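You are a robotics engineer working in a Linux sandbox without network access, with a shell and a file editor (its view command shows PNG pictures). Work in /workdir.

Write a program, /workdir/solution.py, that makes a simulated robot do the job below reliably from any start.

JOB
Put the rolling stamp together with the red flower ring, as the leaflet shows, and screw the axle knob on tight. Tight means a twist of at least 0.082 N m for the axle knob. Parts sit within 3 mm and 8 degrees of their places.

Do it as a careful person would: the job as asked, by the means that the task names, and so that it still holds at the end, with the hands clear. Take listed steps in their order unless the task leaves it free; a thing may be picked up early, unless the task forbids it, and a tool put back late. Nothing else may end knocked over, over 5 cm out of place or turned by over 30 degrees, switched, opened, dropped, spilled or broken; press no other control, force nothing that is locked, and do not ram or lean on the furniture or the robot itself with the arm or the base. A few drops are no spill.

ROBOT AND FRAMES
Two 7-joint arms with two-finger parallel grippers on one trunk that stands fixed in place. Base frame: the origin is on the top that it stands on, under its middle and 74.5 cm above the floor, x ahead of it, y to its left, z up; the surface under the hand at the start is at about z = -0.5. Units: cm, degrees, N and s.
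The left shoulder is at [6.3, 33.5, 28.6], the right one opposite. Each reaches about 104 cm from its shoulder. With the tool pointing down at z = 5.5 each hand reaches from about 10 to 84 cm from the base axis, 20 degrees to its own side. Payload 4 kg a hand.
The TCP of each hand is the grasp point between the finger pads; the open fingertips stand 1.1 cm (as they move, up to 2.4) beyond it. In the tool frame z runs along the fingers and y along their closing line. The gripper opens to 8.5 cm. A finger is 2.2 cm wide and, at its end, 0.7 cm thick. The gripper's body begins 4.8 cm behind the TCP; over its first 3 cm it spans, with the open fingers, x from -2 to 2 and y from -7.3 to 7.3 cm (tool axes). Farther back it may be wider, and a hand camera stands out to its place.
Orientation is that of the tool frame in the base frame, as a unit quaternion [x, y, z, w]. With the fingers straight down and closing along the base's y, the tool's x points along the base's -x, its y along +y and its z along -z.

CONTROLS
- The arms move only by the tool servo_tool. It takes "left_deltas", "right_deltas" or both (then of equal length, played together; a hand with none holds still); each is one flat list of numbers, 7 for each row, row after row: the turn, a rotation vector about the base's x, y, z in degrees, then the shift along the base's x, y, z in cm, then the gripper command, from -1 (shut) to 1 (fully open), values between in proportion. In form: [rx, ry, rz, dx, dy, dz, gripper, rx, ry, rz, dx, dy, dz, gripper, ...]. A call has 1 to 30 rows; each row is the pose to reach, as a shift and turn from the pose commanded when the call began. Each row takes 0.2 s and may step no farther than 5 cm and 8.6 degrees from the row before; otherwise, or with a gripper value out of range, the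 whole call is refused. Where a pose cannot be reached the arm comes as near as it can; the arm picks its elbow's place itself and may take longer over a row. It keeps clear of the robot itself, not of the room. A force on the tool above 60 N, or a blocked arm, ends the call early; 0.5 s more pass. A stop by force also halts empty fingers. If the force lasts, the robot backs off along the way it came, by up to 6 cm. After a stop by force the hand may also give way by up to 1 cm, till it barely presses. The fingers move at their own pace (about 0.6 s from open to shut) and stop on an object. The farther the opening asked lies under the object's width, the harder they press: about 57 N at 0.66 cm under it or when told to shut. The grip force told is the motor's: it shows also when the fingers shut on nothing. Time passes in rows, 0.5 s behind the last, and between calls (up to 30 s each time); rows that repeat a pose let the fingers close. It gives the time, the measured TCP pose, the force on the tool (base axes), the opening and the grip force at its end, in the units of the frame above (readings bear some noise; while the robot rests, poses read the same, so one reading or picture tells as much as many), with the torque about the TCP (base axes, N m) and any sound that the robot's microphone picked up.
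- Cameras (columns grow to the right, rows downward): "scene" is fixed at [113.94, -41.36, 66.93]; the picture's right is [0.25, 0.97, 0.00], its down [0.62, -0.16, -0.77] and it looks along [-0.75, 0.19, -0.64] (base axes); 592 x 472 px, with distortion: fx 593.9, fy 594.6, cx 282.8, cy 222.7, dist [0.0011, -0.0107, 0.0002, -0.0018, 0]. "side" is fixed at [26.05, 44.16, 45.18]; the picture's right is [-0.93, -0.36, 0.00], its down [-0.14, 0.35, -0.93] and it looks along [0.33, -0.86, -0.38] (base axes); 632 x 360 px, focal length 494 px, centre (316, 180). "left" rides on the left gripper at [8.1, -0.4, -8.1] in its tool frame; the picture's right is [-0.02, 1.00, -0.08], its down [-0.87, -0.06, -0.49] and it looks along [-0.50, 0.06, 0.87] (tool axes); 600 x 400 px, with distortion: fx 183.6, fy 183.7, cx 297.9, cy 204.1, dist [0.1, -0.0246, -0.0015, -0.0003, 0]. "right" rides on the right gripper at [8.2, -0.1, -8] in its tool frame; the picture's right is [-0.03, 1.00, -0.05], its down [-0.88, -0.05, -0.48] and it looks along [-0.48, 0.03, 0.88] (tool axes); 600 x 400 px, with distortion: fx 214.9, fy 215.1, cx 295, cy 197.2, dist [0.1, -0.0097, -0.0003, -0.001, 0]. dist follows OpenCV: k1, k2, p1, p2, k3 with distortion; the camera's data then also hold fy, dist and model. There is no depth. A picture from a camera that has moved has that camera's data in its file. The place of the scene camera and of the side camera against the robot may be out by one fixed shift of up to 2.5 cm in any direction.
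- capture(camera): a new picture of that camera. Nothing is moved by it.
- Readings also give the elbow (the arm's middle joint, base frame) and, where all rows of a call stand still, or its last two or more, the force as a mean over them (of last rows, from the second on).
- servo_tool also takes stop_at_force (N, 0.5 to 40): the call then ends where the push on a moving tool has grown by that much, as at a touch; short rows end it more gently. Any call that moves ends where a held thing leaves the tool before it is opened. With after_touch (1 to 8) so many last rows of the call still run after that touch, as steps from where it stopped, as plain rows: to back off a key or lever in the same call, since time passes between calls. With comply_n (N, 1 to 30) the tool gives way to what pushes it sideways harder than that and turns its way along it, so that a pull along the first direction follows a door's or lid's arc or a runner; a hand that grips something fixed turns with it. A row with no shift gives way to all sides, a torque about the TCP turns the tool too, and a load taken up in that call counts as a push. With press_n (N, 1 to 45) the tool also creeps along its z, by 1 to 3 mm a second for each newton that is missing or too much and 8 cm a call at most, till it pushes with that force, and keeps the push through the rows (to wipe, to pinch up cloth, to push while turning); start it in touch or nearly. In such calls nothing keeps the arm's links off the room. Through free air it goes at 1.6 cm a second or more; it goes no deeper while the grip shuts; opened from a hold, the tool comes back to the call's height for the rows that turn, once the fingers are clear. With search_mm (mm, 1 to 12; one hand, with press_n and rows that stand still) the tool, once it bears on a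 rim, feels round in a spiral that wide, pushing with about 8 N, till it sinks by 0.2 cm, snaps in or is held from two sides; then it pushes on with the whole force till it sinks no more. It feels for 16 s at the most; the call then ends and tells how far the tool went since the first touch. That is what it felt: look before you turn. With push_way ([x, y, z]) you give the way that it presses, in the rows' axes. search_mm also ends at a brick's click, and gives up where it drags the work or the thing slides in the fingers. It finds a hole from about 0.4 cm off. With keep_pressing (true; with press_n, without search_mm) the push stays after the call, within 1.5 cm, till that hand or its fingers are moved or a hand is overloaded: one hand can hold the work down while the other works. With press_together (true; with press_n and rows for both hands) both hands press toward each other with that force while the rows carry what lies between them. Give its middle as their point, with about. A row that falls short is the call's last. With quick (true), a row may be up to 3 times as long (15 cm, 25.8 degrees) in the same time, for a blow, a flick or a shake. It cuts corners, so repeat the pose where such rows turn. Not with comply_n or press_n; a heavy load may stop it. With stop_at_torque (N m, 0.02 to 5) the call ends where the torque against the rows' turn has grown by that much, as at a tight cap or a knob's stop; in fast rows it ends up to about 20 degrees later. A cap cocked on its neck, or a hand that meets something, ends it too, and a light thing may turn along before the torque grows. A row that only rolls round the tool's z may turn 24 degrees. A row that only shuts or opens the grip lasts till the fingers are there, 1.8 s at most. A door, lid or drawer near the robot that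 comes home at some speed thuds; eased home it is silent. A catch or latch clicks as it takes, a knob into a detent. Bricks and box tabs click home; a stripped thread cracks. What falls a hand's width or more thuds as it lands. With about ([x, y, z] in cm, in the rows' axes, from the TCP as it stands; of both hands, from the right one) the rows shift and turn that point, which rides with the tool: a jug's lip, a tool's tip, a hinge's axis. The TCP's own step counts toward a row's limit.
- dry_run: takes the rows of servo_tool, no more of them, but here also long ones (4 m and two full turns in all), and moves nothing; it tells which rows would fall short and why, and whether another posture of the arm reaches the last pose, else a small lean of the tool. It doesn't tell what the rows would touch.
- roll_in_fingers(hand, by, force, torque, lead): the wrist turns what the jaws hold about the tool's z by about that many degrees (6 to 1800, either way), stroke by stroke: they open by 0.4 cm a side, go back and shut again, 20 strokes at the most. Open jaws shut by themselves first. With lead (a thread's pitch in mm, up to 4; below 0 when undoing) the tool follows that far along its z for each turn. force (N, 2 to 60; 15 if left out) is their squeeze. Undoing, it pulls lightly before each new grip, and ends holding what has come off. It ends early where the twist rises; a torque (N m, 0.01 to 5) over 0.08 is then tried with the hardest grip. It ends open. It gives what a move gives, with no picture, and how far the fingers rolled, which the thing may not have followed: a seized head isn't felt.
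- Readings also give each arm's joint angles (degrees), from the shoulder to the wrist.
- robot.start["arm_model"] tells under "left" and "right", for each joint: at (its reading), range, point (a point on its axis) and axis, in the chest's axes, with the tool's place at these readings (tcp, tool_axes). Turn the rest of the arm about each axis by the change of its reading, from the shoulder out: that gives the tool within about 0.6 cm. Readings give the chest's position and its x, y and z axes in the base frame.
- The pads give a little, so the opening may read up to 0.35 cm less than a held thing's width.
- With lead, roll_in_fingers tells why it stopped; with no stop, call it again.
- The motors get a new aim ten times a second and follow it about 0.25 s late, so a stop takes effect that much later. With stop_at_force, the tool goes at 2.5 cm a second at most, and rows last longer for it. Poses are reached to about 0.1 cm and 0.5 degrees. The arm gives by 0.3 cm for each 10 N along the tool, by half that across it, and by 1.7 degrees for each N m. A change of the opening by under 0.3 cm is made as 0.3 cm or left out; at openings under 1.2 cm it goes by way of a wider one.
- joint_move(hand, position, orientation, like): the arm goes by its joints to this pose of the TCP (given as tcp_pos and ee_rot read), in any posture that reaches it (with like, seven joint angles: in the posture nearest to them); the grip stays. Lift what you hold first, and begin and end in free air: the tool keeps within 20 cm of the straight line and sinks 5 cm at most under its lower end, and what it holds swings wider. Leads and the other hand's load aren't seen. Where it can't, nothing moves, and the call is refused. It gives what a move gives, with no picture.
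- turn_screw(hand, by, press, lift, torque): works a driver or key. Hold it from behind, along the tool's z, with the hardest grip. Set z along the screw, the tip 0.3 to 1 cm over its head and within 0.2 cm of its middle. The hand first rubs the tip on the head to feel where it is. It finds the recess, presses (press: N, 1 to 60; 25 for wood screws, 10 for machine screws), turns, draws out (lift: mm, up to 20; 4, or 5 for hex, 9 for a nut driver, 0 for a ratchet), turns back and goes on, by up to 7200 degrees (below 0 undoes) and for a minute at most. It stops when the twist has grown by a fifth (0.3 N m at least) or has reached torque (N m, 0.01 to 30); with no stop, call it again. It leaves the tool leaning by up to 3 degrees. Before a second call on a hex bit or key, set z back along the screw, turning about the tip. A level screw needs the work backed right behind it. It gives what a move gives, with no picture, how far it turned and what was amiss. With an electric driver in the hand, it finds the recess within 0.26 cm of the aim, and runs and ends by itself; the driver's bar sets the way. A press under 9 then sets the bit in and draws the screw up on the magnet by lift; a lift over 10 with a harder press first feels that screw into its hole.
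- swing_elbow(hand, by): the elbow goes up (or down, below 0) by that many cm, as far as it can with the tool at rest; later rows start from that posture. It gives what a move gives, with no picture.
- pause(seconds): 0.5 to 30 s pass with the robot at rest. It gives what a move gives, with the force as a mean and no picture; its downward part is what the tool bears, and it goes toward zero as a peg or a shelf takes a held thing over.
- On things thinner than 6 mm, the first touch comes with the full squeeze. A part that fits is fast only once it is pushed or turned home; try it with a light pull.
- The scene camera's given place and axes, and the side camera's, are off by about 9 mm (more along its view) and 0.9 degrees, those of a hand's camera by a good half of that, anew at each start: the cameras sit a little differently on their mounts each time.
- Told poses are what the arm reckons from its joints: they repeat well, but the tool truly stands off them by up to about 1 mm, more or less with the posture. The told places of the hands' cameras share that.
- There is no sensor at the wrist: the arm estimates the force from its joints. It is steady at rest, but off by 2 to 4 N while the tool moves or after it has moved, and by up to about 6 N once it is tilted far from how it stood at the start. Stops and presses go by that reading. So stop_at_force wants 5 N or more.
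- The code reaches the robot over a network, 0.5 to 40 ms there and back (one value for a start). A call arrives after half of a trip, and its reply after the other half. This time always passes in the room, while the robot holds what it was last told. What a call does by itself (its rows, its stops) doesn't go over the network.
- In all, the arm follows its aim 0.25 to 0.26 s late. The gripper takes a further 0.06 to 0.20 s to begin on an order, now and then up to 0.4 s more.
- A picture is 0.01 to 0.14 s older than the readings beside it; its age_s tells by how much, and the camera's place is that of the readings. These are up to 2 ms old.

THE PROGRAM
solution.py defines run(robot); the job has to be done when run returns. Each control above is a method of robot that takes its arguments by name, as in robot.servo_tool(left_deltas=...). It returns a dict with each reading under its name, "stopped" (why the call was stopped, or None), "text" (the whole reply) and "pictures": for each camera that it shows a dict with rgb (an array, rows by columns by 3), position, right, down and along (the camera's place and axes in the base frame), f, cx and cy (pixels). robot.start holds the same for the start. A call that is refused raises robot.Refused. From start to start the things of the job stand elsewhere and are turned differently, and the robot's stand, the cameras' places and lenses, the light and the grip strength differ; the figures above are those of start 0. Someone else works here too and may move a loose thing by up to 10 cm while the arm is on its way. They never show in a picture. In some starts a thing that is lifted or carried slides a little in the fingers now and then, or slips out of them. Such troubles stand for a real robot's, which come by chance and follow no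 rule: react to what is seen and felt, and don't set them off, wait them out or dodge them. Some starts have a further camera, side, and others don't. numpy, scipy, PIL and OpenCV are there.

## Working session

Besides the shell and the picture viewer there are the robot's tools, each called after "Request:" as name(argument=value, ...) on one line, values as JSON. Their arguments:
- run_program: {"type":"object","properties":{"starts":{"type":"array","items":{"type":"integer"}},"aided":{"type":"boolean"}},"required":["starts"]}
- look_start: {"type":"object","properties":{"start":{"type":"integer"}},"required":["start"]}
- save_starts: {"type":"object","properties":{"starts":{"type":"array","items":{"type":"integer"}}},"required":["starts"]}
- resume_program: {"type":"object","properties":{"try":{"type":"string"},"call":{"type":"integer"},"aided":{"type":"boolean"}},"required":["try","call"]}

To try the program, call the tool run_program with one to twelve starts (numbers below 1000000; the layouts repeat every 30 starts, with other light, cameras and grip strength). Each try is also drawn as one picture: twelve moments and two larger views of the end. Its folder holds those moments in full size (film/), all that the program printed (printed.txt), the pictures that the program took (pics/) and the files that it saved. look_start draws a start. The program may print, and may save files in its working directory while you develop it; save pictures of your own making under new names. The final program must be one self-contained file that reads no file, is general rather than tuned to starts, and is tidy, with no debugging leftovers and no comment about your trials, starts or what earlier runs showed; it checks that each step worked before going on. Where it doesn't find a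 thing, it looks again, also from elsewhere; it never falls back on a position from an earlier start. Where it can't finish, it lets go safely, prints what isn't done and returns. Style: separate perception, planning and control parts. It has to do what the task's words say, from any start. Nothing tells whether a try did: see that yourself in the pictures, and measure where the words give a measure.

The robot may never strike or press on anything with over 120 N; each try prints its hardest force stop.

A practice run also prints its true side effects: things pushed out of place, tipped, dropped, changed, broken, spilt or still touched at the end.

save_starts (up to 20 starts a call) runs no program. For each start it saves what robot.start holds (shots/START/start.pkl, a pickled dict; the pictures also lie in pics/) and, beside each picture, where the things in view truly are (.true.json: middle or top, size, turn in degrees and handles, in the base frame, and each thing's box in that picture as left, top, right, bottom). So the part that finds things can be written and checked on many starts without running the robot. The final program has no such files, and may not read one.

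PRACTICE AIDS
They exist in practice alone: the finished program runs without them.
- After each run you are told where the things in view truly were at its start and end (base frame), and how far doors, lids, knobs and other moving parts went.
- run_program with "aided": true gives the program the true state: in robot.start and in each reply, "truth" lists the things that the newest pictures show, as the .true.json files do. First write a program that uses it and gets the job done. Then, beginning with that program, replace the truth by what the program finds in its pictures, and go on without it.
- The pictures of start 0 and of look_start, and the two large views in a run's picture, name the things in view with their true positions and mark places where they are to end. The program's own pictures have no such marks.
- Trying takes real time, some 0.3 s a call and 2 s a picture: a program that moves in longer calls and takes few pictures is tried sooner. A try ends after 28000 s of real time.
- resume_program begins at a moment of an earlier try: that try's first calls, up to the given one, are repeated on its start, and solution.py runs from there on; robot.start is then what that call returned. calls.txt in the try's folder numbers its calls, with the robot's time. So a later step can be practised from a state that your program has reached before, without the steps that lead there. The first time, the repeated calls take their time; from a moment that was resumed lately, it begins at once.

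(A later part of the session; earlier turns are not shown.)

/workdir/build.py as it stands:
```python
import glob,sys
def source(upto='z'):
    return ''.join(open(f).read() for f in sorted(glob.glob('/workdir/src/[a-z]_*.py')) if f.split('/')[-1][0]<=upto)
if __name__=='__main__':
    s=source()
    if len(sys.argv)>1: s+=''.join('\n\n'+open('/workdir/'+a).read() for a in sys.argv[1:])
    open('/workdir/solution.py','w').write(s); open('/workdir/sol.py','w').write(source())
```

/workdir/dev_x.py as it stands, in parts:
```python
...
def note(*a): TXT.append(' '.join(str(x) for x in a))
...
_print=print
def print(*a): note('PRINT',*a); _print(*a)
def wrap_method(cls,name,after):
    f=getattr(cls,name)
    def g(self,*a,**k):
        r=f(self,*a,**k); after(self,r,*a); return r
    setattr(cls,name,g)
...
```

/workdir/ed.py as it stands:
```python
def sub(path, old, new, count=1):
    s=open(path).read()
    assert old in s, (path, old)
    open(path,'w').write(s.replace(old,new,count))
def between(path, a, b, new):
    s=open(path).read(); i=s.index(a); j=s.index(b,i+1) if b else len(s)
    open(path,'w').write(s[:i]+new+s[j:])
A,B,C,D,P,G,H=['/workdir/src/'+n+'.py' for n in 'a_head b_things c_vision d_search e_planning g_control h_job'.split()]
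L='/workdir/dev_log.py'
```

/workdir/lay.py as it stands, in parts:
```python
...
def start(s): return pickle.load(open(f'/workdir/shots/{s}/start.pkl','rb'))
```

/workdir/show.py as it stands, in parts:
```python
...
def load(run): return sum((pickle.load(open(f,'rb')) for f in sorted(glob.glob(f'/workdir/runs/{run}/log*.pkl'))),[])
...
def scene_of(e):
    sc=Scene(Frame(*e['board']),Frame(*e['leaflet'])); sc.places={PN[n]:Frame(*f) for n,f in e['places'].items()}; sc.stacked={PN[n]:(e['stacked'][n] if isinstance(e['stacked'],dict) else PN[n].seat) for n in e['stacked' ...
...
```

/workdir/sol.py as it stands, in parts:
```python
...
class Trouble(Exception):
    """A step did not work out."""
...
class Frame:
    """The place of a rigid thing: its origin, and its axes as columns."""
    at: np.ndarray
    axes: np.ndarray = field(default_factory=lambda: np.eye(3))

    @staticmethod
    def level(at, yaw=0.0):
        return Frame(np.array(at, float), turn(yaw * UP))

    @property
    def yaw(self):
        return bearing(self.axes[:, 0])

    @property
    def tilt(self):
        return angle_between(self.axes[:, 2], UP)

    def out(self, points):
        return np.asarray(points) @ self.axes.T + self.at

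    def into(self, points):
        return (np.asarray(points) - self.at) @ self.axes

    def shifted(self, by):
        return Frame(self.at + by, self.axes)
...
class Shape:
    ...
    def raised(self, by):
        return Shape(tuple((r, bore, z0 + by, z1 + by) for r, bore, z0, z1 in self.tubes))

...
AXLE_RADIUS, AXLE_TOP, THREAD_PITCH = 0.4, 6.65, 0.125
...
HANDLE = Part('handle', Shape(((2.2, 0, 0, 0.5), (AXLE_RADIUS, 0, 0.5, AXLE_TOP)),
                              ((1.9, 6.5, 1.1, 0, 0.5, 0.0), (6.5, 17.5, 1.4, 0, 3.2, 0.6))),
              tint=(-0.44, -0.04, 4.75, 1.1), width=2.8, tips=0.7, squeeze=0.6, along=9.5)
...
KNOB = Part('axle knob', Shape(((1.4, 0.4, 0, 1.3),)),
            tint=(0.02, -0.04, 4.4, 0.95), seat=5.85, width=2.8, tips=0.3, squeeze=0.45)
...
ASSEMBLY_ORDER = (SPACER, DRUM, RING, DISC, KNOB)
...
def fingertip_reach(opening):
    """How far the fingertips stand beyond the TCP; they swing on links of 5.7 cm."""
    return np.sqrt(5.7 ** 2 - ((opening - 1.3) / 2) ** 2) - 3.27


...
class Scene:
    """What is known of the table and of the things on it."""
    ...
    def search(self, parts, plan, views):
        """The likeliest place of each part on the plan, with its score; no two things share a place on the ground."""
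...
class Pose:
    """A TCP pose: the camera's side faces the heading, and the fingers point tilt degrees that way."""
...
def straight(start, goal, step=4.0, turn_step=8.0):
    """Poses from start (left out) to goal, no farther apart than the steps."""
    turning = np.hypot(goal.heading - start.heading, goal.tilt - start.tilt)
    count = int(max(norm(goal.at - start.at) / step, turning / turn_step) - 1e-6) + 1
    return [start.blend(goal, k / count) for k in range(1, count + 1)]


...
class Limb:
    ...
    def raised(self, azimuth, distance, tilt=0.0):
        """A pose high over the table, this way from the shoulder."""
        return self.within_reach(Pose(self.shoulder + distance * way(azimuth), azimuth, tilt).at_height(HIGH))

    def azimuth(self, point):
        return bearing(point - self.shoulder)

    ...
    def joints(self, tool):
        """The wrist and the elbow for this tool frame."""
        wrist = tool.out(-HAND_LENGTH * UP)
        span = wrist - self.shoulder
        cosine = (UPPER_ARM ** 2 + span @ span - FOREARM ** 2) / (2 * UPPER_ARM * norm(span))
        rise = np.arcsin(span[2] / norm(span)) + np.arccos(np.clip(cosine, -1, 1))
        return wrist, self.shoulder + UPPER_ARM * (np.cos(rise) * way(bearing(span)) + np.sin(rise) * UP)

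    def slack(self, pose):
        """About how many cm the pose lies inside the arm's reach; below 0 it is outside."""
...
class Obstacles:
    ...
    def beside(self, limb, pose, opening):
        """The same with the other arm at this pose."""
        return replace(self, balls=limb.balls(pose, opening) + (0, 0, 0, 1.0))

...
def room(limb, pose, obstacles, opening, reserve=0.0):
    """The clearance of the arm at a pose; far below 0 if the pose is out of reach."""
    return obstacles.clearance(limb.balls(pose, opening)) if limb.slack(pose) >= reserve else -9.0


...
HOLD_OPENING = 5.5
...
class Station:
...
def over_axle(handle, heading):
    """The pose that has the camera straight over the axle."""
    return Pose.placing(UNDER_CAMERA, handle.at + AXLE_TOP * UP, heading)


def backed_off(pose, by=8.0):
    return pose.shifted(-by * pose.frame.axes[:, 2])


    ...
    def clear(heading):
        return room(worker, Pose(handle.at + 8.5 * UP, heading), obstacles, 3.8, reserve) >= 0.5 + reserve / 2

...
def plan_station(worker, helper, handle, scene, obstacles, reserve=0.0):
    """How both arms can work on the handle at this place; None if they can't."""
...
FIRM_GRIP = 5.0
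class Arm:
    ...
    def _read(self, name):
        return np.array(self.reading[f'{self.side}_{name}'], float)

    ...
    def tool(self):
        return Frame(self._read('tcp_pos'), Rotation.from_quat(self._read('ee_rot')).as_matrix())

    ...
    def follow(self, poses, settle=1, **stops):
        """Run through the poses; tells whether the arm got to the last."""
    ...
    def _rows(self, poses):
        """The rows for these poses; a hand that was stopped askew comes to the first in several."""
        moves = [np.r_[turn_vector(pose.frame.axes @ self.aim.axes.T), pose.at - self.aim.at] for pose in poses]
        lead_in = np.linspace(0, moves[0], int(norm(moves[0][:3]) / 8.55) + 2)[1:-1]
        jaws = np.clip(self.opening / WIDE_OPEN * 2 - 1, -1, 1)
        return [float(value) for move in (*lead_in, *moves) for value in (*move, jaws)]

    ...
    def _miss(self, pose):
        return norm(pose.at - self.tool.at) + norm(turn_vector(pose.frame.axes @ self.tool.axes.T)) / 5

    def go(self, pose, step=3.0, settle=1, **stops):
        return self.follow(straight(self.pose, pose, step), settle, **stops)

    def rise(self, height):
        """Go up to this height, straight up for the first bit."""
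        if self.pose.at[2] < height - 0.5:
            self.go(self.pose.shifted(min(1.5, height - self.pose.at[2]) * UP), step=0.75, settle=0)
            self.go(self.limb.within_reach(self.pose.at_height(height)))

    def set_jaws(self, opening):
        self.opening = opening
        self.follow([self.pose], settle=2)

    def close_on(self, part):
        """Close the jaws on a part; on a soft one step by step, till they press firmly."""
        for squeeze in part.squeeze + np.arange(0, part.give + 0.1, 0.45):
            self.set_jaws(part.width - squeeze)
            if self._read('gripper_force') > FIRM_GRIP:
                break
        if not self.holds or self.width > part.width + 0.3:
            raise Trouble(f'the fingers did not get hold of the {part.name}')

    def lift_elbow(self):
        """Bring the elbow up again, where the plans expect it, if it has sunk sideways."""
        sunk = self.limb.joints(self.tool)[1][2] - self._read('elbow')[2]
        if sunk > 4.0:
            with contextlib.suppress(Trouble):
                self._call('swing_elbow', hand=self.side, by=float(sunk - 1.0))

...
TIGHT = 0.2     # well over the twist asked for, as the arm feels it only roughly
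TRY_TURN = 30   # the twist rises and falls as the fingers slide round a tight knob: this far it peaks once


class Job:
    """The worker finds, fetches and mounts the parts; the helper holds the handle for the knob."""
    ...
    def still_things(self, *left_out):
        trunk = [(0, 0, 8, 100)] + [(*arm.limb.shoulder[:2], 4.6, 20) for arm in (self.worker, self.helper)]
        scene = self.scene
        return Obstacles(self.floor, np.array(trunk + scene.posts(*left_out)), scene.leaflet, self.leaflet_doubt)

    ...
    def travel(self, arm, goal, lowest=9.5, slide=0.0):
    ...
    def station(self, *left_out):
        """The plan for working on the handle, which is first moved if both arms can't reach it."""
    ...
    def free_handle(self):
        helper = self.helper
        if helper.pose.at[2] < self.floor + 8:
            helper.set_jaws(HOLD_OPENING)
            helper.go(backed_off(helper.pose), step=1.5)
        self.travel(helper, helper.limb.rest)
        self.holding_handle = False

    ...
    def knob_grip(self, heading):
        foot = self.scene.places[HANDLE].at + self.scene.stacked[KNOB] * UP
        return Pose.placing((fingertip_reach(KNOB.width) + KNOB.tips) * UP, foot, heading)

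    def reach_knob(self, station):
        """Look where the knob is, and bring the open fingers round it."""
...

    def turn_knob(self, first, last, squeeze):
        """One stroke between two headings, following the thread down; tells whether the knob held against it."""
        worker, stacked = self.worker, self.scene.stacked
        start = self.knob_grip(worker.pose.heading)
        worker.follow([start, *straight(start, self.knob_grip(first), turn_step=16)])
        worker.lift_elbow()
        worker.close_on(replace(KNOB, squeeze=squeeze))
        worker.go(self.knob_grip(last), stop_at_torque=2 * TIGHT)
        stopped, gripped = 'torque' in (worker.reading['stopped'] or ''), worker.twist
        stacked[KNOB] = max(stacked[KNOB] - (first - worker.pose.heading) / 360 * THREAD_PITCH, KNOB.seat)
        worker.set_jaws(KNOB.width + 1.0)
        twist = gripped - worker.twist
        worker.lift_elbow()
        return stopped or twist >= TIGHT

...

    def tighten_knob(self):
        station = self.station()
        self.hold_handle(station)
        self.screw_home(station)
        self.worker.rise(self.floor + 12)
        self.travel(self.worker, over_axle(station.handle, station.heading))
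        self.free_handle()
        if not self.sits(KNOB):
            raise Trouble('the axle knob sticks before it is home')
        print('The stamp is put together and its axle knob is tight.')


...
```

Request:
run_program(starts=[254,255,256,257,258,259,260,261,262,263,264,265])

```text
start 254: the program ran to its end; ended at 525 s after 275 calls; force stops 0; side effects: none; picture: runs/066_start254/film.png
truly, at the start (base frame, cm): roller handle middle [36.9, 45.1, 3.4], turned -91.0 degrees; spacer middle [52.8, 45.3, 0.6], turned 149.0 degrees; roller drum middle [43.6, 31.0, 1.6], turned -137.0 degrees; flower ring middle [60.4, 62.0, 1.4], turned 113.0 degrees; side disc middle [27.7, 21.0, 0.7], turned 88.0 degrees; axle knob middle [21.8, 27.8, 0.7], turned -90.0 degrees; rolling stamp leaflet middle [54.9, 10.7, 12.7], turned -137.0 degrees; project board middle [43.4, 43.7, -0.3], turned -143.0 degrees; dot ring middle [61.2, 48.3, 1.4], turned -143.0 degrees
truly, at the end (base frame, cm): roller handle middle [37.0, 45.2, 3.4], turned -93.0 degrees; spacer middle [37.4, 52.9, 1.1], turned 171.0 degrees; roller drum middle [37.4, 52.8, 3.1], turned -98.0 degrees; flower ring middle [37.4, 52.9, 3.3], turned 121.0 degrees; side disc middle [37.4, 52.8, 5.3], turned 152.0 degrees; axle knob middle [37.4, 52.8, 6.6], turned -32.0 degrees; project board middle [43.3, 43.7, -0.3], turned -143.0 degrees; rolling stamp leaflet middle [54.9, 10.7, 12.7], turned -137.0 degrees; dot ring middle [61.1, 48.3, 1.4], turned -143.0 degrees
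The stamp is put together and its axle knob is tight.

start 255: the program ran to its end; ended at 594 s after 318 calls; force stops 0; side effects: none; picture: runs/066_start255/film.png
truly, at the start (base frame, cm): roller handle middle [64.0, 12.8, 4.0], turned 17.0 degrees; spacer middle [84.8, 15.1, 1.2], turned -123.0 degrees; roller drum middle [50.4, 29.7, 2.2], turned -48.0 degrees; flower ring middle [61.1, 22.5, 2.0], turned 142.0 degrees; side disc middle [45.9, 11.0, 1.3], turned 125.0 degrees; axle knob middle [53.7, 4.7, 1.3], turned -167.0 degrees; rolling stamp leaflet middle [60.4, -10.5, 13.2], turned -179.0 degrees; project board middle [62.4, 16.6, 0.3], turned 178.0 degrees; dot ring middle [79.1, 9.1, 2.0], turned 178.0 degrees
truly, at the end (base frame, cm): roller handle middle [41.9, 17.8, 4.0], turned -156.0 degrees; spacer middle [48.9, 20.9, 1.7], turned -141.0 degrees; roller drum middle [48.8, 20.9, 3.7], turned -75.0 degrees; flower ring middle [48.9, 20.8, 3.9], turned 119.0 degrees; side disc middle [48.8, 20.9, 5.9], turned 119.0 degrees; axle knob middle [48.9, 20.9, 7.2], turned -162.0 degrees; rolling stamp leaflet middle [60.4, -10.5, 13.2], turned -179.0 degrees; project board middle [62.4, 16.6, 0.3], turned 178.0 degrees
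the left hand did not arrive (stopped in row 5 (left hand): the held thing left the tool; the commanded pose is now the measured one); trying again
the left hand did not arrive (stopped in row 4 (left hand): the held thing left the tool; the commanded pose is now the measured one); trying again
the spacer is not on the axle; trying again
The stamp is put together and its axle knob is tight.

start 256: the program ran to its end; ended at 590 s after 322 calls; force stops 0; side effects: none; picture: runs/066_start256/film.png
truly, at the start (base frame, cm): roller handle middle [77.0, -20.3, 3.8], turned 134.0 degrees; spacer middle [66.8, -25.4, 0.9], turned -44.0 degrees; roller drum middle [58.8, -3.9, 2.0], turned -84.0 degrees; flower ring middle [60.3, -27.8, 1.8], turned -109.0 degrees; side disc middle [42.7, 6.8, 0.9], turned -179.0 degrees; axle knob middle [58.1, -19.6, 1.1], turned 18.0 degrees; rolling stamp leaflet middle [49.1, -44.8, 13.0], turned 149.0 degrees; project board middle [61.5, -17.0, 0.1], turned 152.0 degrees; dot ring middle [73.1, -31.3, 1.8], turned 152.0 degrees
truly, at the end (base frame, cm): roller handle middle [60.5, -14.2, 3.8], turned 164.0 degrees; spacer middle [67.8, -16.3, 1.4], turned -11.0 degrees; roller drum middle [67.8, -16.3, 3.5], turned -73.0 degrees; flower ring middle [67.8, -16.2, 3.7], turned -71.0 degrees; side disc middle [67.9, -16.3, 5.6], turned -114.0 degrees; axle knob middle [67.8, -16.3, 7.0], turned 33.0 degrees; rolling stamp leaflet middle [49.1, -44.8, 13.0], turned 149.0 degrees; project board middle [61.5, -16.9, 0.1], turned 151.0 degrees
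the fingers did not get hold of the flower ring; trying again
The stamp is put together and its axle knob is tight.

start 257: the program ran to its end; ended at 518 s after 273 calls; force stops 0; side effects: none; picture: runs/066_start257/film.png
truly, at the start (base frame, cm): roller handle middle [44.8, 29.8, 3.7], turned -102.0 degrees; spacer middle [91.7, 44.4, 0.9], turned -67.0 degrees; roller drum middle [47.8, 12.6, 1.9], turned 21.0 degrees; flower ring middle [69.4, 28.4, 1.7], turned -138.0 degrees; side disc middle [60.1, 41.0, 1.0], turned -129.0 degrees; axle knob middle [70.7, 41.8, 1.0], turned -39.0 degrees; rolling stamp leaflet middle [64.3, 0.0, 13.0], turned -167.0 degrees
truly, at the end (base frame, cm): roller handle middle [48.6, 28.0, 3.7], turned -73.0 degrees; spacer middle [46.3, 35.4, 1.4], turned -48.0 degrees; roller drum middle [46.3, 35.4, 3.4], turned 73.0 degrees; flower ring middle [46.3, 35.4, 3.6], turned -107.0 degrees; side disc middle [46.3, 35.4, 5.6], turned -112.0 degrees; axle knob middle [46.3, 35.3, 6.9], turned -17.0 degrees; rolling stamp leaflet middle [64.3, 0.0, 13.0], turned -167.0 degrees
The stamp is put together and its axle knob is tight.

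start 258: the program ran to its end; ended at 527 s after 270 calls; force stops 0; side effects: none; picture: runs/066_start258/film.png
truly, at the start (base frame, cm): roller handle middle [50.1, 29.5, 4.0], turned -4.0 degrees; spacer middle [50.9, 8.9, 1.1], turned 154.0 degrees; roller drum middle [72.5, 25.0, 2.2], turned -122.0 degrees; flower ring middle [29.9, 20.9, 1.9], turned -74.0 degrees; side disc middle [35.0, 28.5, 1.2], turned 22.0 degrees; axle knob middle [58.4, 17.0, 1.3], turned -89.0 degrees; rolling stamp leaflet middle [54.1, -10.9, 13.2], turned -176.0 degrees; project board middle [47.7, 17.0, 0.3], turned -177.0 degrees; dot ring middle [65.1, 11.0, 1.9], turned -177.0 degrees
truly, at the end (base frame, cm): roller handle middle [39.8, 20.0, 4.0], turned -124.0 degrees; spacer middle [44.1, 26.3, 1.6], turned -173.0 degrees; roller drum middle [44.1, 26.3, 3.7], turned -112.0 degrees; flower ring middle [44.1, 26.2, 3.8], turned 2.0 degrees; side disc middle [44.1, 26.3, 5.8], turned 65.0 degrees; axle knob middle [44.1, 26.3, 7.2], turned -68.0 degrees; rolling stamp leaflet middle [54.1, -10.9, 13.2], turned -176.0 degrees; project board middle [47.7, 17.0, 0.3], turned -177.0 degrees
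The stamp is put together and its axle knob is tight.

start 259: the program ran to its end; ended at 516 s after 270 calls; force stops 0; side effects: none; picture: runs/066_start259/film.png
truly, at the start (base frame, cm): roller handle middle [40.4, 22.1, 3.4], turned -31.0 degrees; spacer middle [54.9, 9.3, 0.6], turned -73.0 degrees; roller drum middle [20.7, 28.0, 1.6], turned 122.0 degrees; flower ring middle [65.3, 23.8, 1.4], turned 58.0 degrees; side disc middle [22.2, 9.3, 0.7], turned 150.0 degrees; axle knob middle [68.9, 16.8, 0.7], turned 127.0 degrees; rolling stamp leaflet middle [36.9, -11.5, 12.6], turned 170.0 degrees; project board middle [47.6, 19.3, -0.3], turned 178.0 degrees; dot ring middle [64.4, 11.8, 1.4], turned 178.0 degrees
truly, at the end (base frame, cm): roller handle middle [40.5, 22.0, 3.4], turned -32.0 degrees; spacer middle [34.0, 26.0, 1.1], turned -33.0 degrees; roller drum middle [33.9, 26.0, 3.1], turned -164.0 degrees; flower ring middle [33.9, 26.1, 3.3], turned 107.0 degrees; side disc middle [34.0, 26.0, 5.3], turned -161.0 degrees; axle knob middle [34.0, 26.0, 6.6], turned 170.0 degrees; rolling stamp leaflet middle [36.9, -11.5, 12.6], turned 170.0 degrees
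The stamp is put together and its axle knob is tight.

start 260: the program ran to its end; ended at 547 s after 293 calls; force stops 0; side effects: none; picture: runs/066_start260/film.png
truly, at the start (base frame, cm): roller handle middle [50.9, -27.2, 3.4], turned 21.0 degrees; spacer middle [55.8, -41.2, 0.6], turned -162.0 degrees; roller drum middle [39.8, -14.2, 1.6], turned -178.0 degrees; flower ring middle [70.5, -36.5, 1.4], turned -145.0 degrees; side disc middle [45.1, -10.2, 0.5], turned -60.0 degrees; axle knob middle [37.1, -36.2, 0.7], turned -113.0 degrees; rolling stamp leaflet middle [29.3, -52.4, 12.6], turned 131.0 degrees; dot ring middle [56.7, -49.4, 1.4], turned 137.0 degrees; project board middle [49.1, -32.7, -0.3], turned 137.0 degrees
truly, at the end (base frame, cm): roller handle middle [44.9, -24.1, 3.4], turned 51.0 degrees; spacer middle [40.0, -30.0, 1.1], turned -177.0 degrees; roller drum middle [40.0, -30.0, 3.1], turned 122.0 degrees; flower ring middle [40.0, -30.0, 3.3], turned -171.0 degrees; side disc middle [40.0, -30.0, 5.3], turned -131.0 degrees; axle knob middle [40.0, -30.0, 6.6], turned -52.0 degrees; rolling stamp leaflet middle [29.3, -52.4, 12.6], turned 131.0 degrees; project board middle [49.0, -32.7, -0.3], turned 137.0 degrees; dot ring middle [56.6, -49.4, 1.4], turned 137.0 degrees
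The stamp is put together and its axle knob is tight.

start 261: the program ran to its end; ended at 514 s after 271 calls; force stops 0; side effects: none; picture: runs/066_start261/film.png
truly, at the start (base frame, cm): roller handle middle [63.4, -19.8, 3.3], turned -165.0 degrees; spacer middle [49.7, -10.6, 0.4], turned 68.0 degrees; roller drum middle [39.1, -19.6, 1.5], turned 25.0 degrees; flower ring middle [51.3, -28.4, 1.2], turned -4.0 degrees; side disc middle [28.5, -14.2, 0.5], turned 67.0 degrees; axle knob middle [38.0, -29.4, 0.6], turned 139.0 degrees; rolling stamp leaflet middle [29.1, -48.3, 12.5], turned 136.0 degrees; project board middle [53.3, -26.2, -0.4], turned 139.0 degrees
truly, at the end (base frame, cm): roller handle middle [56.8, -22.6, 3.3], turned 150.0 degrees; spacer middle [63.5, -26.4, 0.9], turned 72.0 degrees; roller drum middle [63.5, -26.4, 3.0], turned 26.0 degrees; flower ring middle [63.5, -26.4, 3.1], turned 10.0 degrees; side disc middle [63.5, -26.4, 5.1], turned 93.0 degrees; axle knob middle [63.5, -26.4, 6.5], turned 160.0 degrees; rolling stamp leaflet middle [30.6, -48.1, 12.5], turned 134.0 degrees; project board middle [53.4, -26.2, -0.4], turned 139.0 degrees; dot ring middle [61.5, -42.7, 1.2], turned 139.0 degrees
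The stamp is put together and its axle knob is tight.

start 262: the program ran to its end; ended at 532 s after 275 calls; force stops 0; side effects: none; picture: runs/066_start262/film.png
truly, at the start (base frame, cm): roller handle middle [64.4, -23.9, 3.1], turned 134.0 degrees; spacer middle [51.3, -4.3, 0.3], turned -63.0 degrees; roller drum middle [80.1, -27.3, 1.3], turned -179.0 degrees; flower ring middle [66.3, -15.0, 1.1], turned -3.0 degrees; side disc middle [38.3, -1.5, -0.3], turned 115.0 degrees; axle knob middle [52.7, -7.4, 0.4], turned 23.0 degrees; rolling stamp leaflet middle [35.5, -44.8, 12.3], turned 156.0 degrees; dot ring middle [70.9, -41.2, 1.1], turned 144.0 degrees; project board middle [61.1, -25.7, -0.6], turned 144.0 degrees
truly, at the end (base frame, cm): roller handle middle [64.3, -24.0, 3.1], turned 133.0 degrees; spacer middle [69.5, -29.6, 0.8], turned -154.0 degrees; roller drum middle [69.5, -29.6, 2.8], turned -155.0 degrees; flower ring middle [69.5, -29.6, 3.0], turned 7.0 degrees; side disc middle [69.5, -29.6, 5.0], turned 99.0 degrees; axle knob middle [69.5, -29.6, 6.3], turned 16.0 degrees; rolling stamp leaflet middle [35.5, -44.8, 12.3], turned 156.0 degrees; project board middle [61.2, -25.7, -0.6], turned 144.0 degrees
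The stamp is put together and its axle knob is tight.

start 263: the program ran to its end; ended at 571 s after 305 calls; force stops 0; side effects: none; picture: runs/066_start263/film.png
truly, at the start (base frame, cm): roller handle middle [46.7, 45.0, 3.4], turned 99.0 degrees; spacer middle [50.5, 52.1, 0.5], turned 18.0 degrees; roller drum middle [27.3, 38.9, 1.6], turned 88.0 degrees; flower ring middle [61.8, 62.6, 1.3], turned -36.0 degrees; side disc middle [55.5, 35.9, 0.6], turned -66.0 degrees; axle knob middle [21.1, 30.0, 0.7], turned 90.0 degrees; project board middle [45.6, 40.3, -0.3], turned -150.0 degrees; rolling stamp leaflet middle [64.5, 16.4, 12.6], turned -157.0 degrees; dot ring middle [63.8, 42.8, 1.3], turned -150.0 degrees
truly, at the end (base frame, cm): roller handle middle [43.3, 30.2, 3.4], turned -122.0 degrees; roller drum middle [47.4, 36.7, 3.1], turned 104.0 degrees; flower ring middle [47.4, 36.6, 3.2], turned -62.0 degrees; side disc middle [47.4, 36.7, 5.2], turned -67.0 degrees; axle knob middle [47.4, 36.7, 6.5], turned 108.0 degrees; project board middle [45.6, 40.3, -0.3], turned -150.0 degrees; dot ring middle [63.8, 42.8, 1.3], turned -150.0 degrees
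The stamp is put together and its axle knob is tight.

start 264: the program ran to its end; ended at 537 s after 273 calls; force stops 0; side effects: none; picture: runs/066_start264/film.png
truly, at the start (base frame, cm): roller handle middle [62.0, -36.2, 3.1], turned -155.0 degrees; spacer middle [69.1, -38.5, 0.3], turned 158.0 degrees; roller drum middle [74.0, -43.4, 1.3], turned -19.0 degrees; flower ring middle [51.2, -15.9, 1.1], turned 11.0 degrees; side disc middle [40.6, -37.5, 0.4], turned 42.0 degrees; axle knob middle [36.5, -8.2, 0.4], turned 119.0 degrees; rolling stamp leaflet middle [28.3, -52.4, 12.3], turned 129.0 degrees; dot ring middle [55.5, -48.5, 1.1], turned 132.0 degrees; project board middle [49.4, -31.2, -0.6], turned 132.0 degrees
truly, at the end (base frame, cm): roller handle middle [56.0, -32.3, 3.1], turned 175.0 degrees; spacer middle [63.7, -33.0, 0.8], turned -142.0 degrees; roller drum middle [63.6, -33.0, 2.8], turned 33.0 degrees; flower ring middle [63.7, -33.0, 3.0], turned 34.0 degrees; side disc middle [63.6, -33.0, 5.0], turned 94.0 degrees; axle knob middle [63.6, -33.0, 6.3], turned 121.0 degrees; rolling stamp leaflet middle [28.3, -52.4, 12.3], turned 129.0 degrees; dot ring middle [55.5, -48.5, 1.1], turned 132.0 degrees; project board middle [49.4, -31.2, -0.6], turned 132.0 degrees
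The stamp is put together and its axle knob is tight.

start 265: the program ran to its end; ended at 3373 s after 1737 calls; force stops 0; side effects: none; picture: runs/066_start265/film.png
truly, at the start (base frame, cm): roller handle middle [66.1, 36.1, 3.8], turned 133.0 degrees; spacer middle [50.5, 38.0, 0.9], turned 114.0 degrees; roller drum middle [49.8, 17.5, 2.0], turned 38.0 degrees; flower ring middle [38.4, 34.5, 1.7], turned -147.0 degrees; side disc middle [27.9, 22.2, 1.0], turned -156.0 degrees; axle knob middle [43.5, 24.5, 1.1], turned 31.0 degrees; rolling stamp leaflet middle [40.9, -6.5, 13.0], turned -164.0 degrees; project board middle [46.8, 25.1, 0.1], turned -172.0 degrees; dot ring middle [64.6, 20.7, 1.7], turned -172.0 degrees
truly, at the end (base frame, cm): roller handle middle [62.9, 27.8, 3.8], turned -177.0 degrees; spacer middle [70.6, 28.2, 1.4], turned 159.0 degrees; roller drum middle [70.6, 28.2, 3.5], turned 109.0 degrees; flower ring middle [70.6, 28.2, 3.6], turned -96.0 degrees; side disc middle [70.6, 28.2, 5.6], turned -78.0 degrees; axle knob middle [70.5, 28.2, 7.0], turned 96.0 degrees; rolling stamp leaflet middle [40.9, -6.5, 13.0], turned -164.0 degrees; project board middle [47.3, 24.9, 0.1], turned -172.0 degrees
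the axle knob does not come tight; trying again
the axle knob does not come tight; trying again
the axle knob does not come tight; trying again
the axle knob does not come tight; trying again
the axle knob does not come tight; trying again
the right hand did not arrive (it fell short); trying again
the right hand did not arrive (it fell short); trying again
the right hand did not arrive (it fell short). Not done: screwing the axle knob tight.
```

```bash
cd /workdir && python - <<'E'
def durs(d):
    R=[l.split() for l in open(d+'/calls.txt')]; t=[0]+[float(r[1]) for r in R]
    return [(int(r[0]),r[3][:2],round(t[k+1]-t[k],1)) for k,r in enumerate(R)]
D=durs('runs/066_start265')
for a,b in((165,300),(1670,1740)):
    print(' '.join(('\n%d:'%n if k=='ca' else '')+(k if k!='se' else '')+str(x) for n,k,x in D if a<=n<=b))
E
```

```text
165:ca0.0 3.3 
167:ca0.0 2.3 
169:ca0.0 3.2 1.3 0.9 0.9 1.8 
175:ca0.0 2.2 0.9 2.2 0.9 0.9 1.8 
182:ca0.0 3.9 3.9 1.7 1.3 
187:ca0.0 2.2 2.1 1.1 1.5 4.5 1.3 3.2 sw1.9 1.5 4.5 1.3 3.2 sw1.7 1.5 4.5 1.3 3.2 sw1.5 1.5 4.5 1.3 3.2 sw1.5 1.5 5.3 1.3 3.2 sw1.5 2.2 4.5 1.3 3.3 1.3 4.5 1.3 3.2 sw1.9 1.6 4.5 1.2 3.4 1.5 4.5 1.3 3.4 sw1.6 1.5 4.5 1.3 3.2 sw1.5 1.5 4.5 1.3 3.2 1.3 5.3 1.5 3.3 sw1.9 2.3 4.9 1.3 3.2 sw1.5 1.6 4.6 1.3 3.3 1.5 5.7 1.3 3.4 sw1.5 1.5 5.3 1.3 0.9 0.9 4.7 
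268:ca0.0 2.4 2.1 1.1 1.5 2.4 1.3 1.6 1.3 7.2 2.1 0.9 0.9 4.7 
282:ca0.0 2.4 2.0 1.2 1.3 2.5 1.3 1.5 1.5 6.1 1.3 0.9 1.0 4.7 
296:ca0.0 2.2 2.1 1.1 1.3
0.9 4.7 
1672:ca0.1 2.2 2.1 1.1 1.5 1.9 1.3 1.6 1.5 5.3 1.5 0.9 0.9 4.7 
1686:ca0.0 2.3 2.1 1.1 1.3 1.5 1.3 1.6 1.5 6.9 1.3 0.9 0.9 1.3 3.7 1.5 1.9 3.8 3.1 
1705:ca0.0 3.9 1.3 3.2 0.9 1.9 2.9 jo2.4 0.9 1.3 3.2 
1716:ca0.0 3.8 1.3 3.1 0.9 2.3 3.3 jo1.5 0.9 1.3 3.2 
1727:ca0.0 4.1 1.3 3.5 0.9 2.3 3.3 jo1.6 0.9 1.4 1.3
```

```bash
cd /workdir && md5sum solution.py solution_063.py && cat > solution.py <<'E'
import numpy as np
def run(robot):
    def jaws(w, rz=0, n=3, **k): return robot.servo_tool(left_deltas=[v for i in range(1, n + 1) for v in (0, 0, rz * i / n, 0, 0, 0, w / 8.5 * 2 - 1)], **k)
    T = lambda r: r['left_torque'][2]
    def truth():
        print([(t['name'], t['centre'], t['yaw']) for t in robot.capture(camera='scene')['truth'] if t['name'] in ('axle knob', 'roller handle')])
    print(robot.start['left_gripper_width'], robot.start['left_tcp_pos'], robot.start['right_gripper_force'], robot.start['right_joint angles']); truth()
    for w in (2.5, 2.3, 2.0, 0.0):
        r = jaws(w, 0, 5); row = [jaws(w, -3, 1) for _ in range(20)]; o = jaws(3.8, 0, 5)
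        back = [T(jaws(3.8, 6, 1)) for _ in range(10)]
        print(w, 'F', r['left_gripper_force'], row[-1]['left_gripper_force'], 'turn', [T(x) for x in row], 'mean %.3f' % np.mean([T(x) for x in row]), 'helper %.3f' % np.mean([x['right_torque'][2] for x in row]), 'open', T(o), o['right_torque'][2], 'back mean %.3f sd %.3f' % (np.mean(back), np.std(back)))
        truth()
    row = [T(jaws(3.8, -3, 1)) for _ in range(20)]; print('empty mean %.3f sd %.3f' % (np.mean(row), np.std(row)), row)
E
```

```text
d460339bf4863248bc042e717cc5ea0e  solution.py
d460339bf4863248bc042e717cc5ea0e  solution_063.py
```

Request:
resume_program(try="066_start265", call=271, aided=true)

```text
start 265: the program ran to its end; ended at 653 s after 153 calls; force stops 0; side effects: roller handle is still touched; picture: runs/067_start265/film.png
truly, at the start (base frame, cm): roller handle middle [66.1, 36.1, 3.8], turned 133.0 degrees; spacer middle [50.5, 38.0, 0.9], turned 114.0 degrees; roller drum middle [49.8, 17.5, 2.0], turned 38.0 degrees; flower ring middle [38.4, 34.5, 1.7], turned -147.0 degrees; side disc middle [27.9, 22.2, 1.0], turned -156.0 degrees; axle knob middle [43.5, 24.5, 1.1], turned 31.0 degrees; rolling stamp leaflet middle [40.9, -6.5, 13.0], turned -164.0 degrees; project board middle [46.8, 25.1, 0.1], turned -172.0 degrees; dot ring middle [64.6, 20.7, 1.7], turned -172.0 degrees
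truly, at the end (base frame, cm): roller handle middle [62.9, 28.2, 3.8], turned -167.0 degrees; spacer middle [70.4, 30.0, 1.4], turned 169.0 degrees; roller drum middle [70.4, 29.9, 3.5], turned 119.0 degrees; flower ring middle [70.4, 29.9, 3.6], turned -86.0 degrees; side disc middle [70.4, 29.9, 5.6], turned -68.0 degrees; axle knob middle [70.4, 29.9, 7.0], turned 106.0 degrees; project board middle [46.8, 25.1, 0.1], turned -172.0 degrees; dot ring middle [64.7, 20.6, 1.7], turned -172.0 degrees; rolling stamp leaflet middle [40.9, -6.5, 13.0], turned -164.0 degrees
3.78 [70.4, 29.92, 8.94] 18.0 [73.8, 66.3, 27.8, 64.9, 14.7, 27.0, -66.3]
[('roller handle', [62.9, 28.2, 3.8], -167.0), ('axle knob', [70.4, 29.9, 7.0], 106.0)]
2.5 F 17.7 18.2 turn [0.17, 0.16, 0.14, 0.21, 0.22, 0.09, 0.05, 0.02, -0.07, 0.01, 0.16, 0.2, 0.18, 0.1, 0.1, 0.07, 0.06, 0.04, -0.03, 0.06] mean 0.097 helper -0.082 open -0.06 -0.05 back mean -0.022 sd 0.031
[('roller handle', [62.9, 28.2, 3.8], -167.0), ('axle knob', [70.4, 29.9, 7.0], 106.0)]
2.3 F 18.4 17.8 turn [0.13, 0.22, 0.2, 0.17, 0.12, 0.02, 0.01, 0.01, -0.08, 0.05, 0.18, 0.23, 0.17, 0.13, 0.11, 0.1, -0.03, -0.01, -0.07, 0.03] mean 0.084 helper -0.089 open -0.09 -0.08 back mean -0.070 sd 0.028
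[('roller handle', [62.9, 28.2, 3.8], -167.0), ('axle knob', [70.4, 29.9, 7.0], 106.0)]
2.0 F 18.0 19.0 turn [0.14, 0.12, 0.11, 0.09, 0.09, 0.04, 0.03, -0.08, -0.11, 0.02, 0.12, 0.17, 0.12, 0.13, 0.11, 0.04, -0.03, -0.12, -0.1, 0.01] mean 0.045 helper -0.070 open -0.13 -0.09 back mean -0.064 sd 0.039
[('roller handle', [62.9, 28.2, 3.8], -167.0), ('axle knob', [70.4, 29.9, 7.0], 106.0)]
0.0 F 30.8 31.1 turn [0.24, 0.36, 0.31, 0.25, 0.19, 0.08, 0.04, -0.02, 0.0, 0.1, 0.22, 0.32, 0.32, 0.25, 0.19, 0.18, 0.18, 0.12, -0.05, 0.04] mean 0.166 helper -0.168 open -0.08 -0.06 back mean -0.018 sd 0.043
[('roller handle', [62.9, 28.2, 3.8], -167.0), ('axle knob', [70.4, 29.9, 7.0], 106.0)]
empty mean -0.092 sd 0.037 [-0.06, -0.03, -0.02, -0.16, -0.12, -0.08, -0.05, -0.06, -0.08, -0.11, -0.08, -0.15, -0.12, -0.12, -0.08, -0.14, -0.13, -0.08, -0.09, -0.08]
```

```bash
cd /workdir && cp solution.py probe_twist.py && python build.py && md5sum solution.py
```

```text
d460339bf4863248bc042e717cc5ea0e  solution.py
```

```bash
cd /workdir && export OMP_NUM_THREADS=1 && python - <<'E'
import glob,re,numpy as np
D=[]
for f in glob.glob('runs/0[3-9]*/trace.txt'):
    tr=open(f).read().split('\n')
    for k,l in enumerate(tr):
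        if 'TURN' in l and float(l.split()[-1])>5.96:
            p=[x for x in tr[k-4:k] if 'lift_elbow' not in x][-2:]
            a,b=[float(re.search(r' T (\S+)',x).group(1)) for x in p]; D.append(a-b)
D=np.array(D); print(len(D),D.mean().round(3),D.std().round(3),np.sort(D)[-8:].round(2))
E
cat > t59.py <<'E'
from show import *
e=[e for e in load('040_start145') if e['stacked'] and 'axle knob' in e['stacked']][-1]; sc=scene_of(e)
st=pickle.load(open(glob.glob('shots/*/start.pkl')[0],'rb'))
class R: start=st
j=Job(R); j.scene=sc; j.leaflet_doubt=1.5; w,h=j.worker,j.helper
print([l for l in open('runs/040_start145/trace.txt') if 'free_handle' in l][-1][:80])
for az in (20,45,70):
  h.limb.rest=h.limb.raised(az,34)
  for at,yaw in (((70.4,29.9),-167),((70.5,29),-172),((70.6,28.2),-177)):
    pl=Frame.level((*at,j.floor),yaw); sc.places[HANDLE]=pl
    s=plan_station(w.limb,h.limb,pl,sc,j.still_things(HANDLE))
    if not s: print(None); continue
    b=backed_off(s.hold); ob=j.still_things(HANDLE).beside(w.limb,over_axle(pl,s.heading),3.8)
    print(az,yaw,'heading',round(s.heading),np.round(s.stroke),'hold',round(s.hold.heading),s.hold.tilt,'swing',round(s.hold.heading-h.limb.azimuth(h.limb.joints(b.frame)[0])),'slack',round(h.limb.slack(b),1),'room',round(room(h.limb,b,ob,5.5),1))
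E
python t59.py; ls runs/066_start265/film runs/066_start265/pics | tail -22 | tr '\n' ' '
```

```text
1354 0.002 0.059 [0.2  0.21 0.21 0.22 0.25 0.27 0.29 0.3 ]
302 r t 575.0 ['free_handle', 'travel'] [27.74, -6.93, 34.04] F [-0.3, 1.4, -0.9
20 -167 heading -38 [ 72. -78.] hold 13 40 swing -52 slack 12.6 room 5.6
20 -172 heading -49 [ 71. -79.] hold 188 -20 swing 130 slack 2.3 room 2.3
None
45 -167 heading 62 [ 72. -78.] hold 13 40 swing -52 slack 12.6 room 4.5
45 -172 heading 61 [ 71. -79.] hold 8 40 swing -59 slack 10.4 room 2.7
45 -177 heading 51 [ 71. -79.] hold 3 40 swing -65 slack 8.0 room 1.4
70 -167 heading 62 [ 72. -78.] hold 13 40 swing -52 slack 12.6 room 4.5
70 -172 heading 61 [ 71. -79.] hold 8 40 swing -59 slack 10.4 room 2.7
70 -177 heading 51 [ 71. -79.] hold 3 40 swing -65 slack 8.0 room 1.4
855_left.json 855_left.png 870_left.json 870_left.png 889_left.json 889_left.png 894_left.json 894_left.png 909_left.json 909_left.png 923_left.json 923_left.png 937_left.json 937_left.png 951_left.json 951_left.png 966_left.json 966_left.png 981_left.json 981_left.png 995_left.json 995_left.png 
```

```bash
cd /workdir && export OMP_NUM_THREADS=1 && python - <<'E'
from ed import *
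sub(G,'''    @property
    def holds(self):
        return self._read('gripper_force') > 1.2
''','''    @property
    def grip_force(self):
        return float(self._read('gripper_force'))

    @property
    def holds(self):
        return self.grip_force > 1.2
''')
sub(G,"if self._read('gripper_force') > FIRM_GRIP:","if self.grip_force > FIRM_GRIP:")
sub(H,'''this far it peaks once
''','''this far it peaks once
WEAK_GRIP = 25.0
''')
between(H,'    def turn_knob(','    def tighten_knob(','''    def grip_knob(self, heading, squeeze):
        worker = self.worker
        start = self.knob_grip(worker.pose.heading)
        worker.follow([start, *straight(start, self.knob_grip(heading), turn_step=16)])
        worker.lift_elbow()
        worker.close_on(replace(KNOB, squeeze=squeeze))

    def twist_to(self, heading):
        """Turn the hand about the knob; returns the twist then felt, without end if that has stopped the hand."""
        worker = self.worker
        worker.go(self.knob_grip(heading), stop_at_torque=2 * TIGHT)
        return np.inf if 'torque' in (worker.reading['stopped'] or '') else worker.twist

    def turn_knob(self, first, last):
        """One stroke between two headings, following the thread down; tells whether the knob held against it."""
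        worker, stacked = self.worker, self.scene.stacked
        self.grip_knob(first, 0.3)
        gripped = self.twist_to(last)
        stacked[KNOB] = max(stacked[KNOB] - (first - worker.pose.heading) / 360 * THREAD_PITCH, KNOB.seat)
        worker.set_jaws(KNOB.width + 1.0)
        twist = gripped - worker.twist
        worker.lift_elbow()
        return twist >= TIGHT

    def try_knob(self, first):
        """Turn the hand in small steps, open and then with a firm grip; tells whether the knob twice felt tight."""
        worker, steps = self.worker, first - np.arange(5, TRY_TURN + 1, 5)
        idle = np.median([self.twist_to(heading) for heading in steps])
        self.grip_knob(first, 0.5)
        if worker.grip_force < WEAK_GRIP:
            worker.set_jaws(0.0)
        counts = itertools.accumulate(int(self.twist_to(heading) >= idle + TIGHT) for heading in steps)
        tight = any(count == 2 for count in counts)
        worker.set_jaws(KNOB.width + 1.0)
        return tight

    def screw_home(self, station):
        """Turn the knob till it holds, and holds again when it is taken anew and tried."""
        stacked = self.scene.stacked
        try_from = max(station.heading, station.stroke[1] + TRY_TURN)
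        for _ in range(20):
            self.reach_knob(station)
            if stacked[KNOB] < KNOB.seat + 0.1 and self.try_knob(try_from):
                return
            while not self.turn_knob(*station.stroke) and stacked[KNOB] > KNOB.seat:
                pass
            self.worker.rise(self.floor + 12)
        raise Trouble('the axle knob does not come tight')

''')
open(L,'a').write('''
TW=[]
def _tw(self,r,*a): TW.append(round(float(r),2))
wrap_method(Job,'twist_to',_tw)
_try=Job.try_knob
def _try2(self,first):
    TW.clear(); r=_try(self,first); note('   TRY',r,'height %.2f'%self.scene.stacked[KNOB],TW[:6],TW[6:]); return r
Job.try_knob=_try2
''')
E
python build.py; python - <<'E'
import sys; sys.path.insert(0,'/workdir')
from show import *
e=[e for e in load('040_start145') if e['stacked'] and 'axle knob' in e['stacked']][-1]
st=pickle.load(open(glob.glob('/workdir/shots/*/start.pkl')[0],'rb'))
fr=lambda f:'Frame(np.array(%s),np.array(%s))'%(f[0].tolist(),f[1].tolist())
am={k:{'point':np.array(v['point']).tolist()} for k,v in st['arm_model'].items() if k in('left','right')}
open('/workdir/dev_x.py','w').write(open('/workdir/dev_log.py').read()+f'''
def _run(robot):
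    robot.start=dict(robot.pause(seconds=0.5)); robot.start['arm_model']={am}
    job=Job(robot); sc=job.scene=Scene({fr(e['board'])},{fr(e['leaflet'])}); job.leaflet_doubt=1.5
    w,h=job.worker,job.helper; h.limb.rest=h.limb.raised(51,34)
    for a in (w,h): a.pose=Pose(a.tool.at,a.tool.yaw,np.degrees(np.arcsin(a.tool.axes[2,0])))
    w.opening=3.8; sc.stacked={{p:p.seat for p in ASSEMBLY_ORDER}}
    z=w.tool.at[2]-fingertip_reach(KNOB.width)-KNOB.tips-KNOB.seat
    sc.places={{HANDLE:Frame.level((*w.tool.at[:2],z),-167)}}; first=w.pose.heading
    for _ in range(3): _print(job.try_knob(first),TW)
    w.rise(job.floor+12); job.travel(w,over_axle(sc.places[HANDLE],first)); job.free_handle()
    pl=Frame.level((70.6,28.2,z),-177); s=plan_station(w.limb,h.limb,pl,sc,job.still_things(HANDLE)); _print(s.heading,s.hold)
    job.travel(w,w.limb.rest); job.travel(w,over_axle(pl,s.heading)); h.opening=HOLD_OPENING
    try: job.travel(h,backed_off(s.hold)); _print('arrived')
    except Trouble as t: _print(t)
    _print(h._miss(backed_off(s.hold)),h._read('joint angles'),h._read('elbow'),h.limb.joints(h.tool)[1].round(),w._read('elbow'),w.limb.joints(w.tool)[1].round())
    _print(robot.r.dry_run(right_deltas=h._rows([backed_off(s.hold),s.hold]))['text'][:400])
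''')
E
python build.py dev_x.py
```

```text
(no output)
```

Request:
resume_program(try="066_start265", call=271, aided=true)

```text
start 265: the program ran to its end; ended at 597 s after 48 calls; force stops 0; side effects: none; picture: runs/068_start265/film.png
truly, at the start (base frame, cm): roller handle middle [66.1, 36.1, 3.8], turned 133.0 degrees; spacer middle [50.5, 38.0, 0.9], turned 114.0 degrees; roller drum middle [49.8, 17.5, 2.0], turned 38.0 degrees; flower ring middle [38.4, 34.5, 1.7], turned -147.0 degrees; side disc middle [27.9, 22.2, 1.0], turned -156.0 degrees; axle knob middle [43.5, 24.5, 1.1], turned 31.0 degrees; rolling stamp leaflet middle [40.9, -6.5, 13.0], turned -164.0 degrees; project board middle [46.8, 25.1, 0.1], turned -172.0 degrees; dot ring middle [64.6, 20.7, 1.7], turned -172.0 degrees
truly, at the end (base frame, cm): roller handle middle [62.9, 28.2, 3.8], turned -167.0 degrees; roller drum middle [70.4, 29.9, 3.5], turned 119.0 degrees; flower ring middle [70.4, 29.9, 3.6], turned -86.0 degrees; side disc middle [70.4, 29.9, 5.6], turned -68.0 degrees; axle knob middle [70.3, 29.9, 7.0], turned 106.0 degrees; project board middle [46.8, 25.1, 0.1], turned -172.0 degrees; dot ring middle [64.6, 20.6, 1.7], turned -172.0 degrees; rolling stamp leaflet middle [40.9, -6.5, 13.0], turned -164.0 degrees
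True [-0.01, -0.09, -0.07, 0.03, 0.03, -0.1, inf, 0.24]
True [-0.07, -0.04, -0.05, -0.12, -0.12, -0.11, 0.23, 0.25]
True [-0.08, -0.03, 0.0, -0.15, -0.16, -0.15, 0.23, 0.21]
50.73092134881179 Pose(at=array([55.05084657, 27.3851034 ,  3.64014863]), heading=np.float64(3.0), tilt=40)
the right hand did not arrive (it fell short)
4.650590826360215 [ 82.   56.3  32.1  70.    8.6  39.1 -66.7] [11.49  1.68 51.7 ] [19. -2. 54.] [35.18 17.01 54.3 ] [36. 27. 57.]
every row is in reach
calls 47 pics 0 clock 597.4 real 159
```

```bash
cd /workdir && export OMP_NUM_THREADS=1 && python - <<'E'
from ed import *
sub(G,'def lift_elbow(self):','def lift_elbow(self, allowed=4.0):')
sub(G,'if sunk > 4.0:','if sunk > allowed:')
sub(G,'by=float(sunk - 1.0))','by=float(sunk - allowed / 4))')
s=open('dev_x.py').read()
s=s.replace("    for _ in range(3): _print(job.try_knob(first),TW)\n","")
s=s[:s.index("    _print(robot.r.dry_run")]+'''    _print([l for l in h.reading['text'].split('\\n') if not l.startswith(('clock','left','right','chest'))])
    w.lift_elbow(0.8); _print('elbow',w._read('elbow'))
    _print(h.go(backed_off(s.hold)),h._miss(backed_off(s.hold)),h._read('elbow'))
    _print(h.go(backed_off(s.hold,4)),h._miss(backed_off(s.hold,4)))
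'''
open('dev_x.py','w').write(s)
E
python build.py dev_x.py
```

```text
(no output)
```

Request:
resume_program(try="066_start265", call=271, aided=true)

```text
start 265: the program ran to its end; ended at 562 s after 13 calls; force stops 0; side effects: none; picture: runs/069_start265/film.png
truly, at the start (base frame, cm): roller handle middle [66.1, 36.1, 3.8], turned 133.0 degrees; spacer middle [50.5, 38.0, 0.9], turned 114.0 degrees; roller drum middle [49.8, 17.5, 2.0], turned 38.0 degrees; flower ring middle [38.4, 34.5, 1.7], turned -147.0 degrees; side disc middle [27.9, 22.2, 1.0], turned -156.0 degrees; axle knob middle [43.5, 24.5, 1.1], turned 31.0 degrees; rolling stamp leaflet middle [40.9, -6.5, 13.0], turned -164.0 degrees; project board middle [46.8, 25.1, 0.1], turned -172.0 degrees; dot ring middle [64.6, 20.7, 1.7], turned -172.0 degrees
truly, at the end (base frame, cm): roller handle middle [62.9, 28.2, 3.8], turned -167.0 degrees; roller drum middle [70.4, 29.9, 3.5], turned 119.0 degrees; flower ring middle [70.4, 29.9, 3.6], turned -86.0 degrees; side disc middle [70.4, 29.9, 5.6], turned -68.0 degrees; axle knob middle [70.4, 29.9, 7.0], turned 106.0 degrees; project board middle [46.8, 25.1, 0.1], turned -172.0 degrees; dot ring middle [64.6, 20.7, 1.7], turned -172.0 degrees; rolling stamp leaflet middle [40.9, -6.5, 13.0], turned -164.0 degrees
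50.73092134881179 Pose(at=array([55.05084657, 27.3851034 ,  3.64014863]), heading=np.float64(3.0), tilt=40)
arrived
0.13255518491239793 [ 79.3  62.1  27.9  60.5  16.6  44.1 -76.9] [13.5   3.62 48.  ] [20.  1. 49.] [35.49 21.71 56.4 ] [36. 27. 57.]
[]
elbow [35.51 22.31 56.59]
True 0.14392214158277133 [13.5   3.62 48.  ]
True 0.1119958872172184
calls 13 pics 0 clock 561.8 real 27
```

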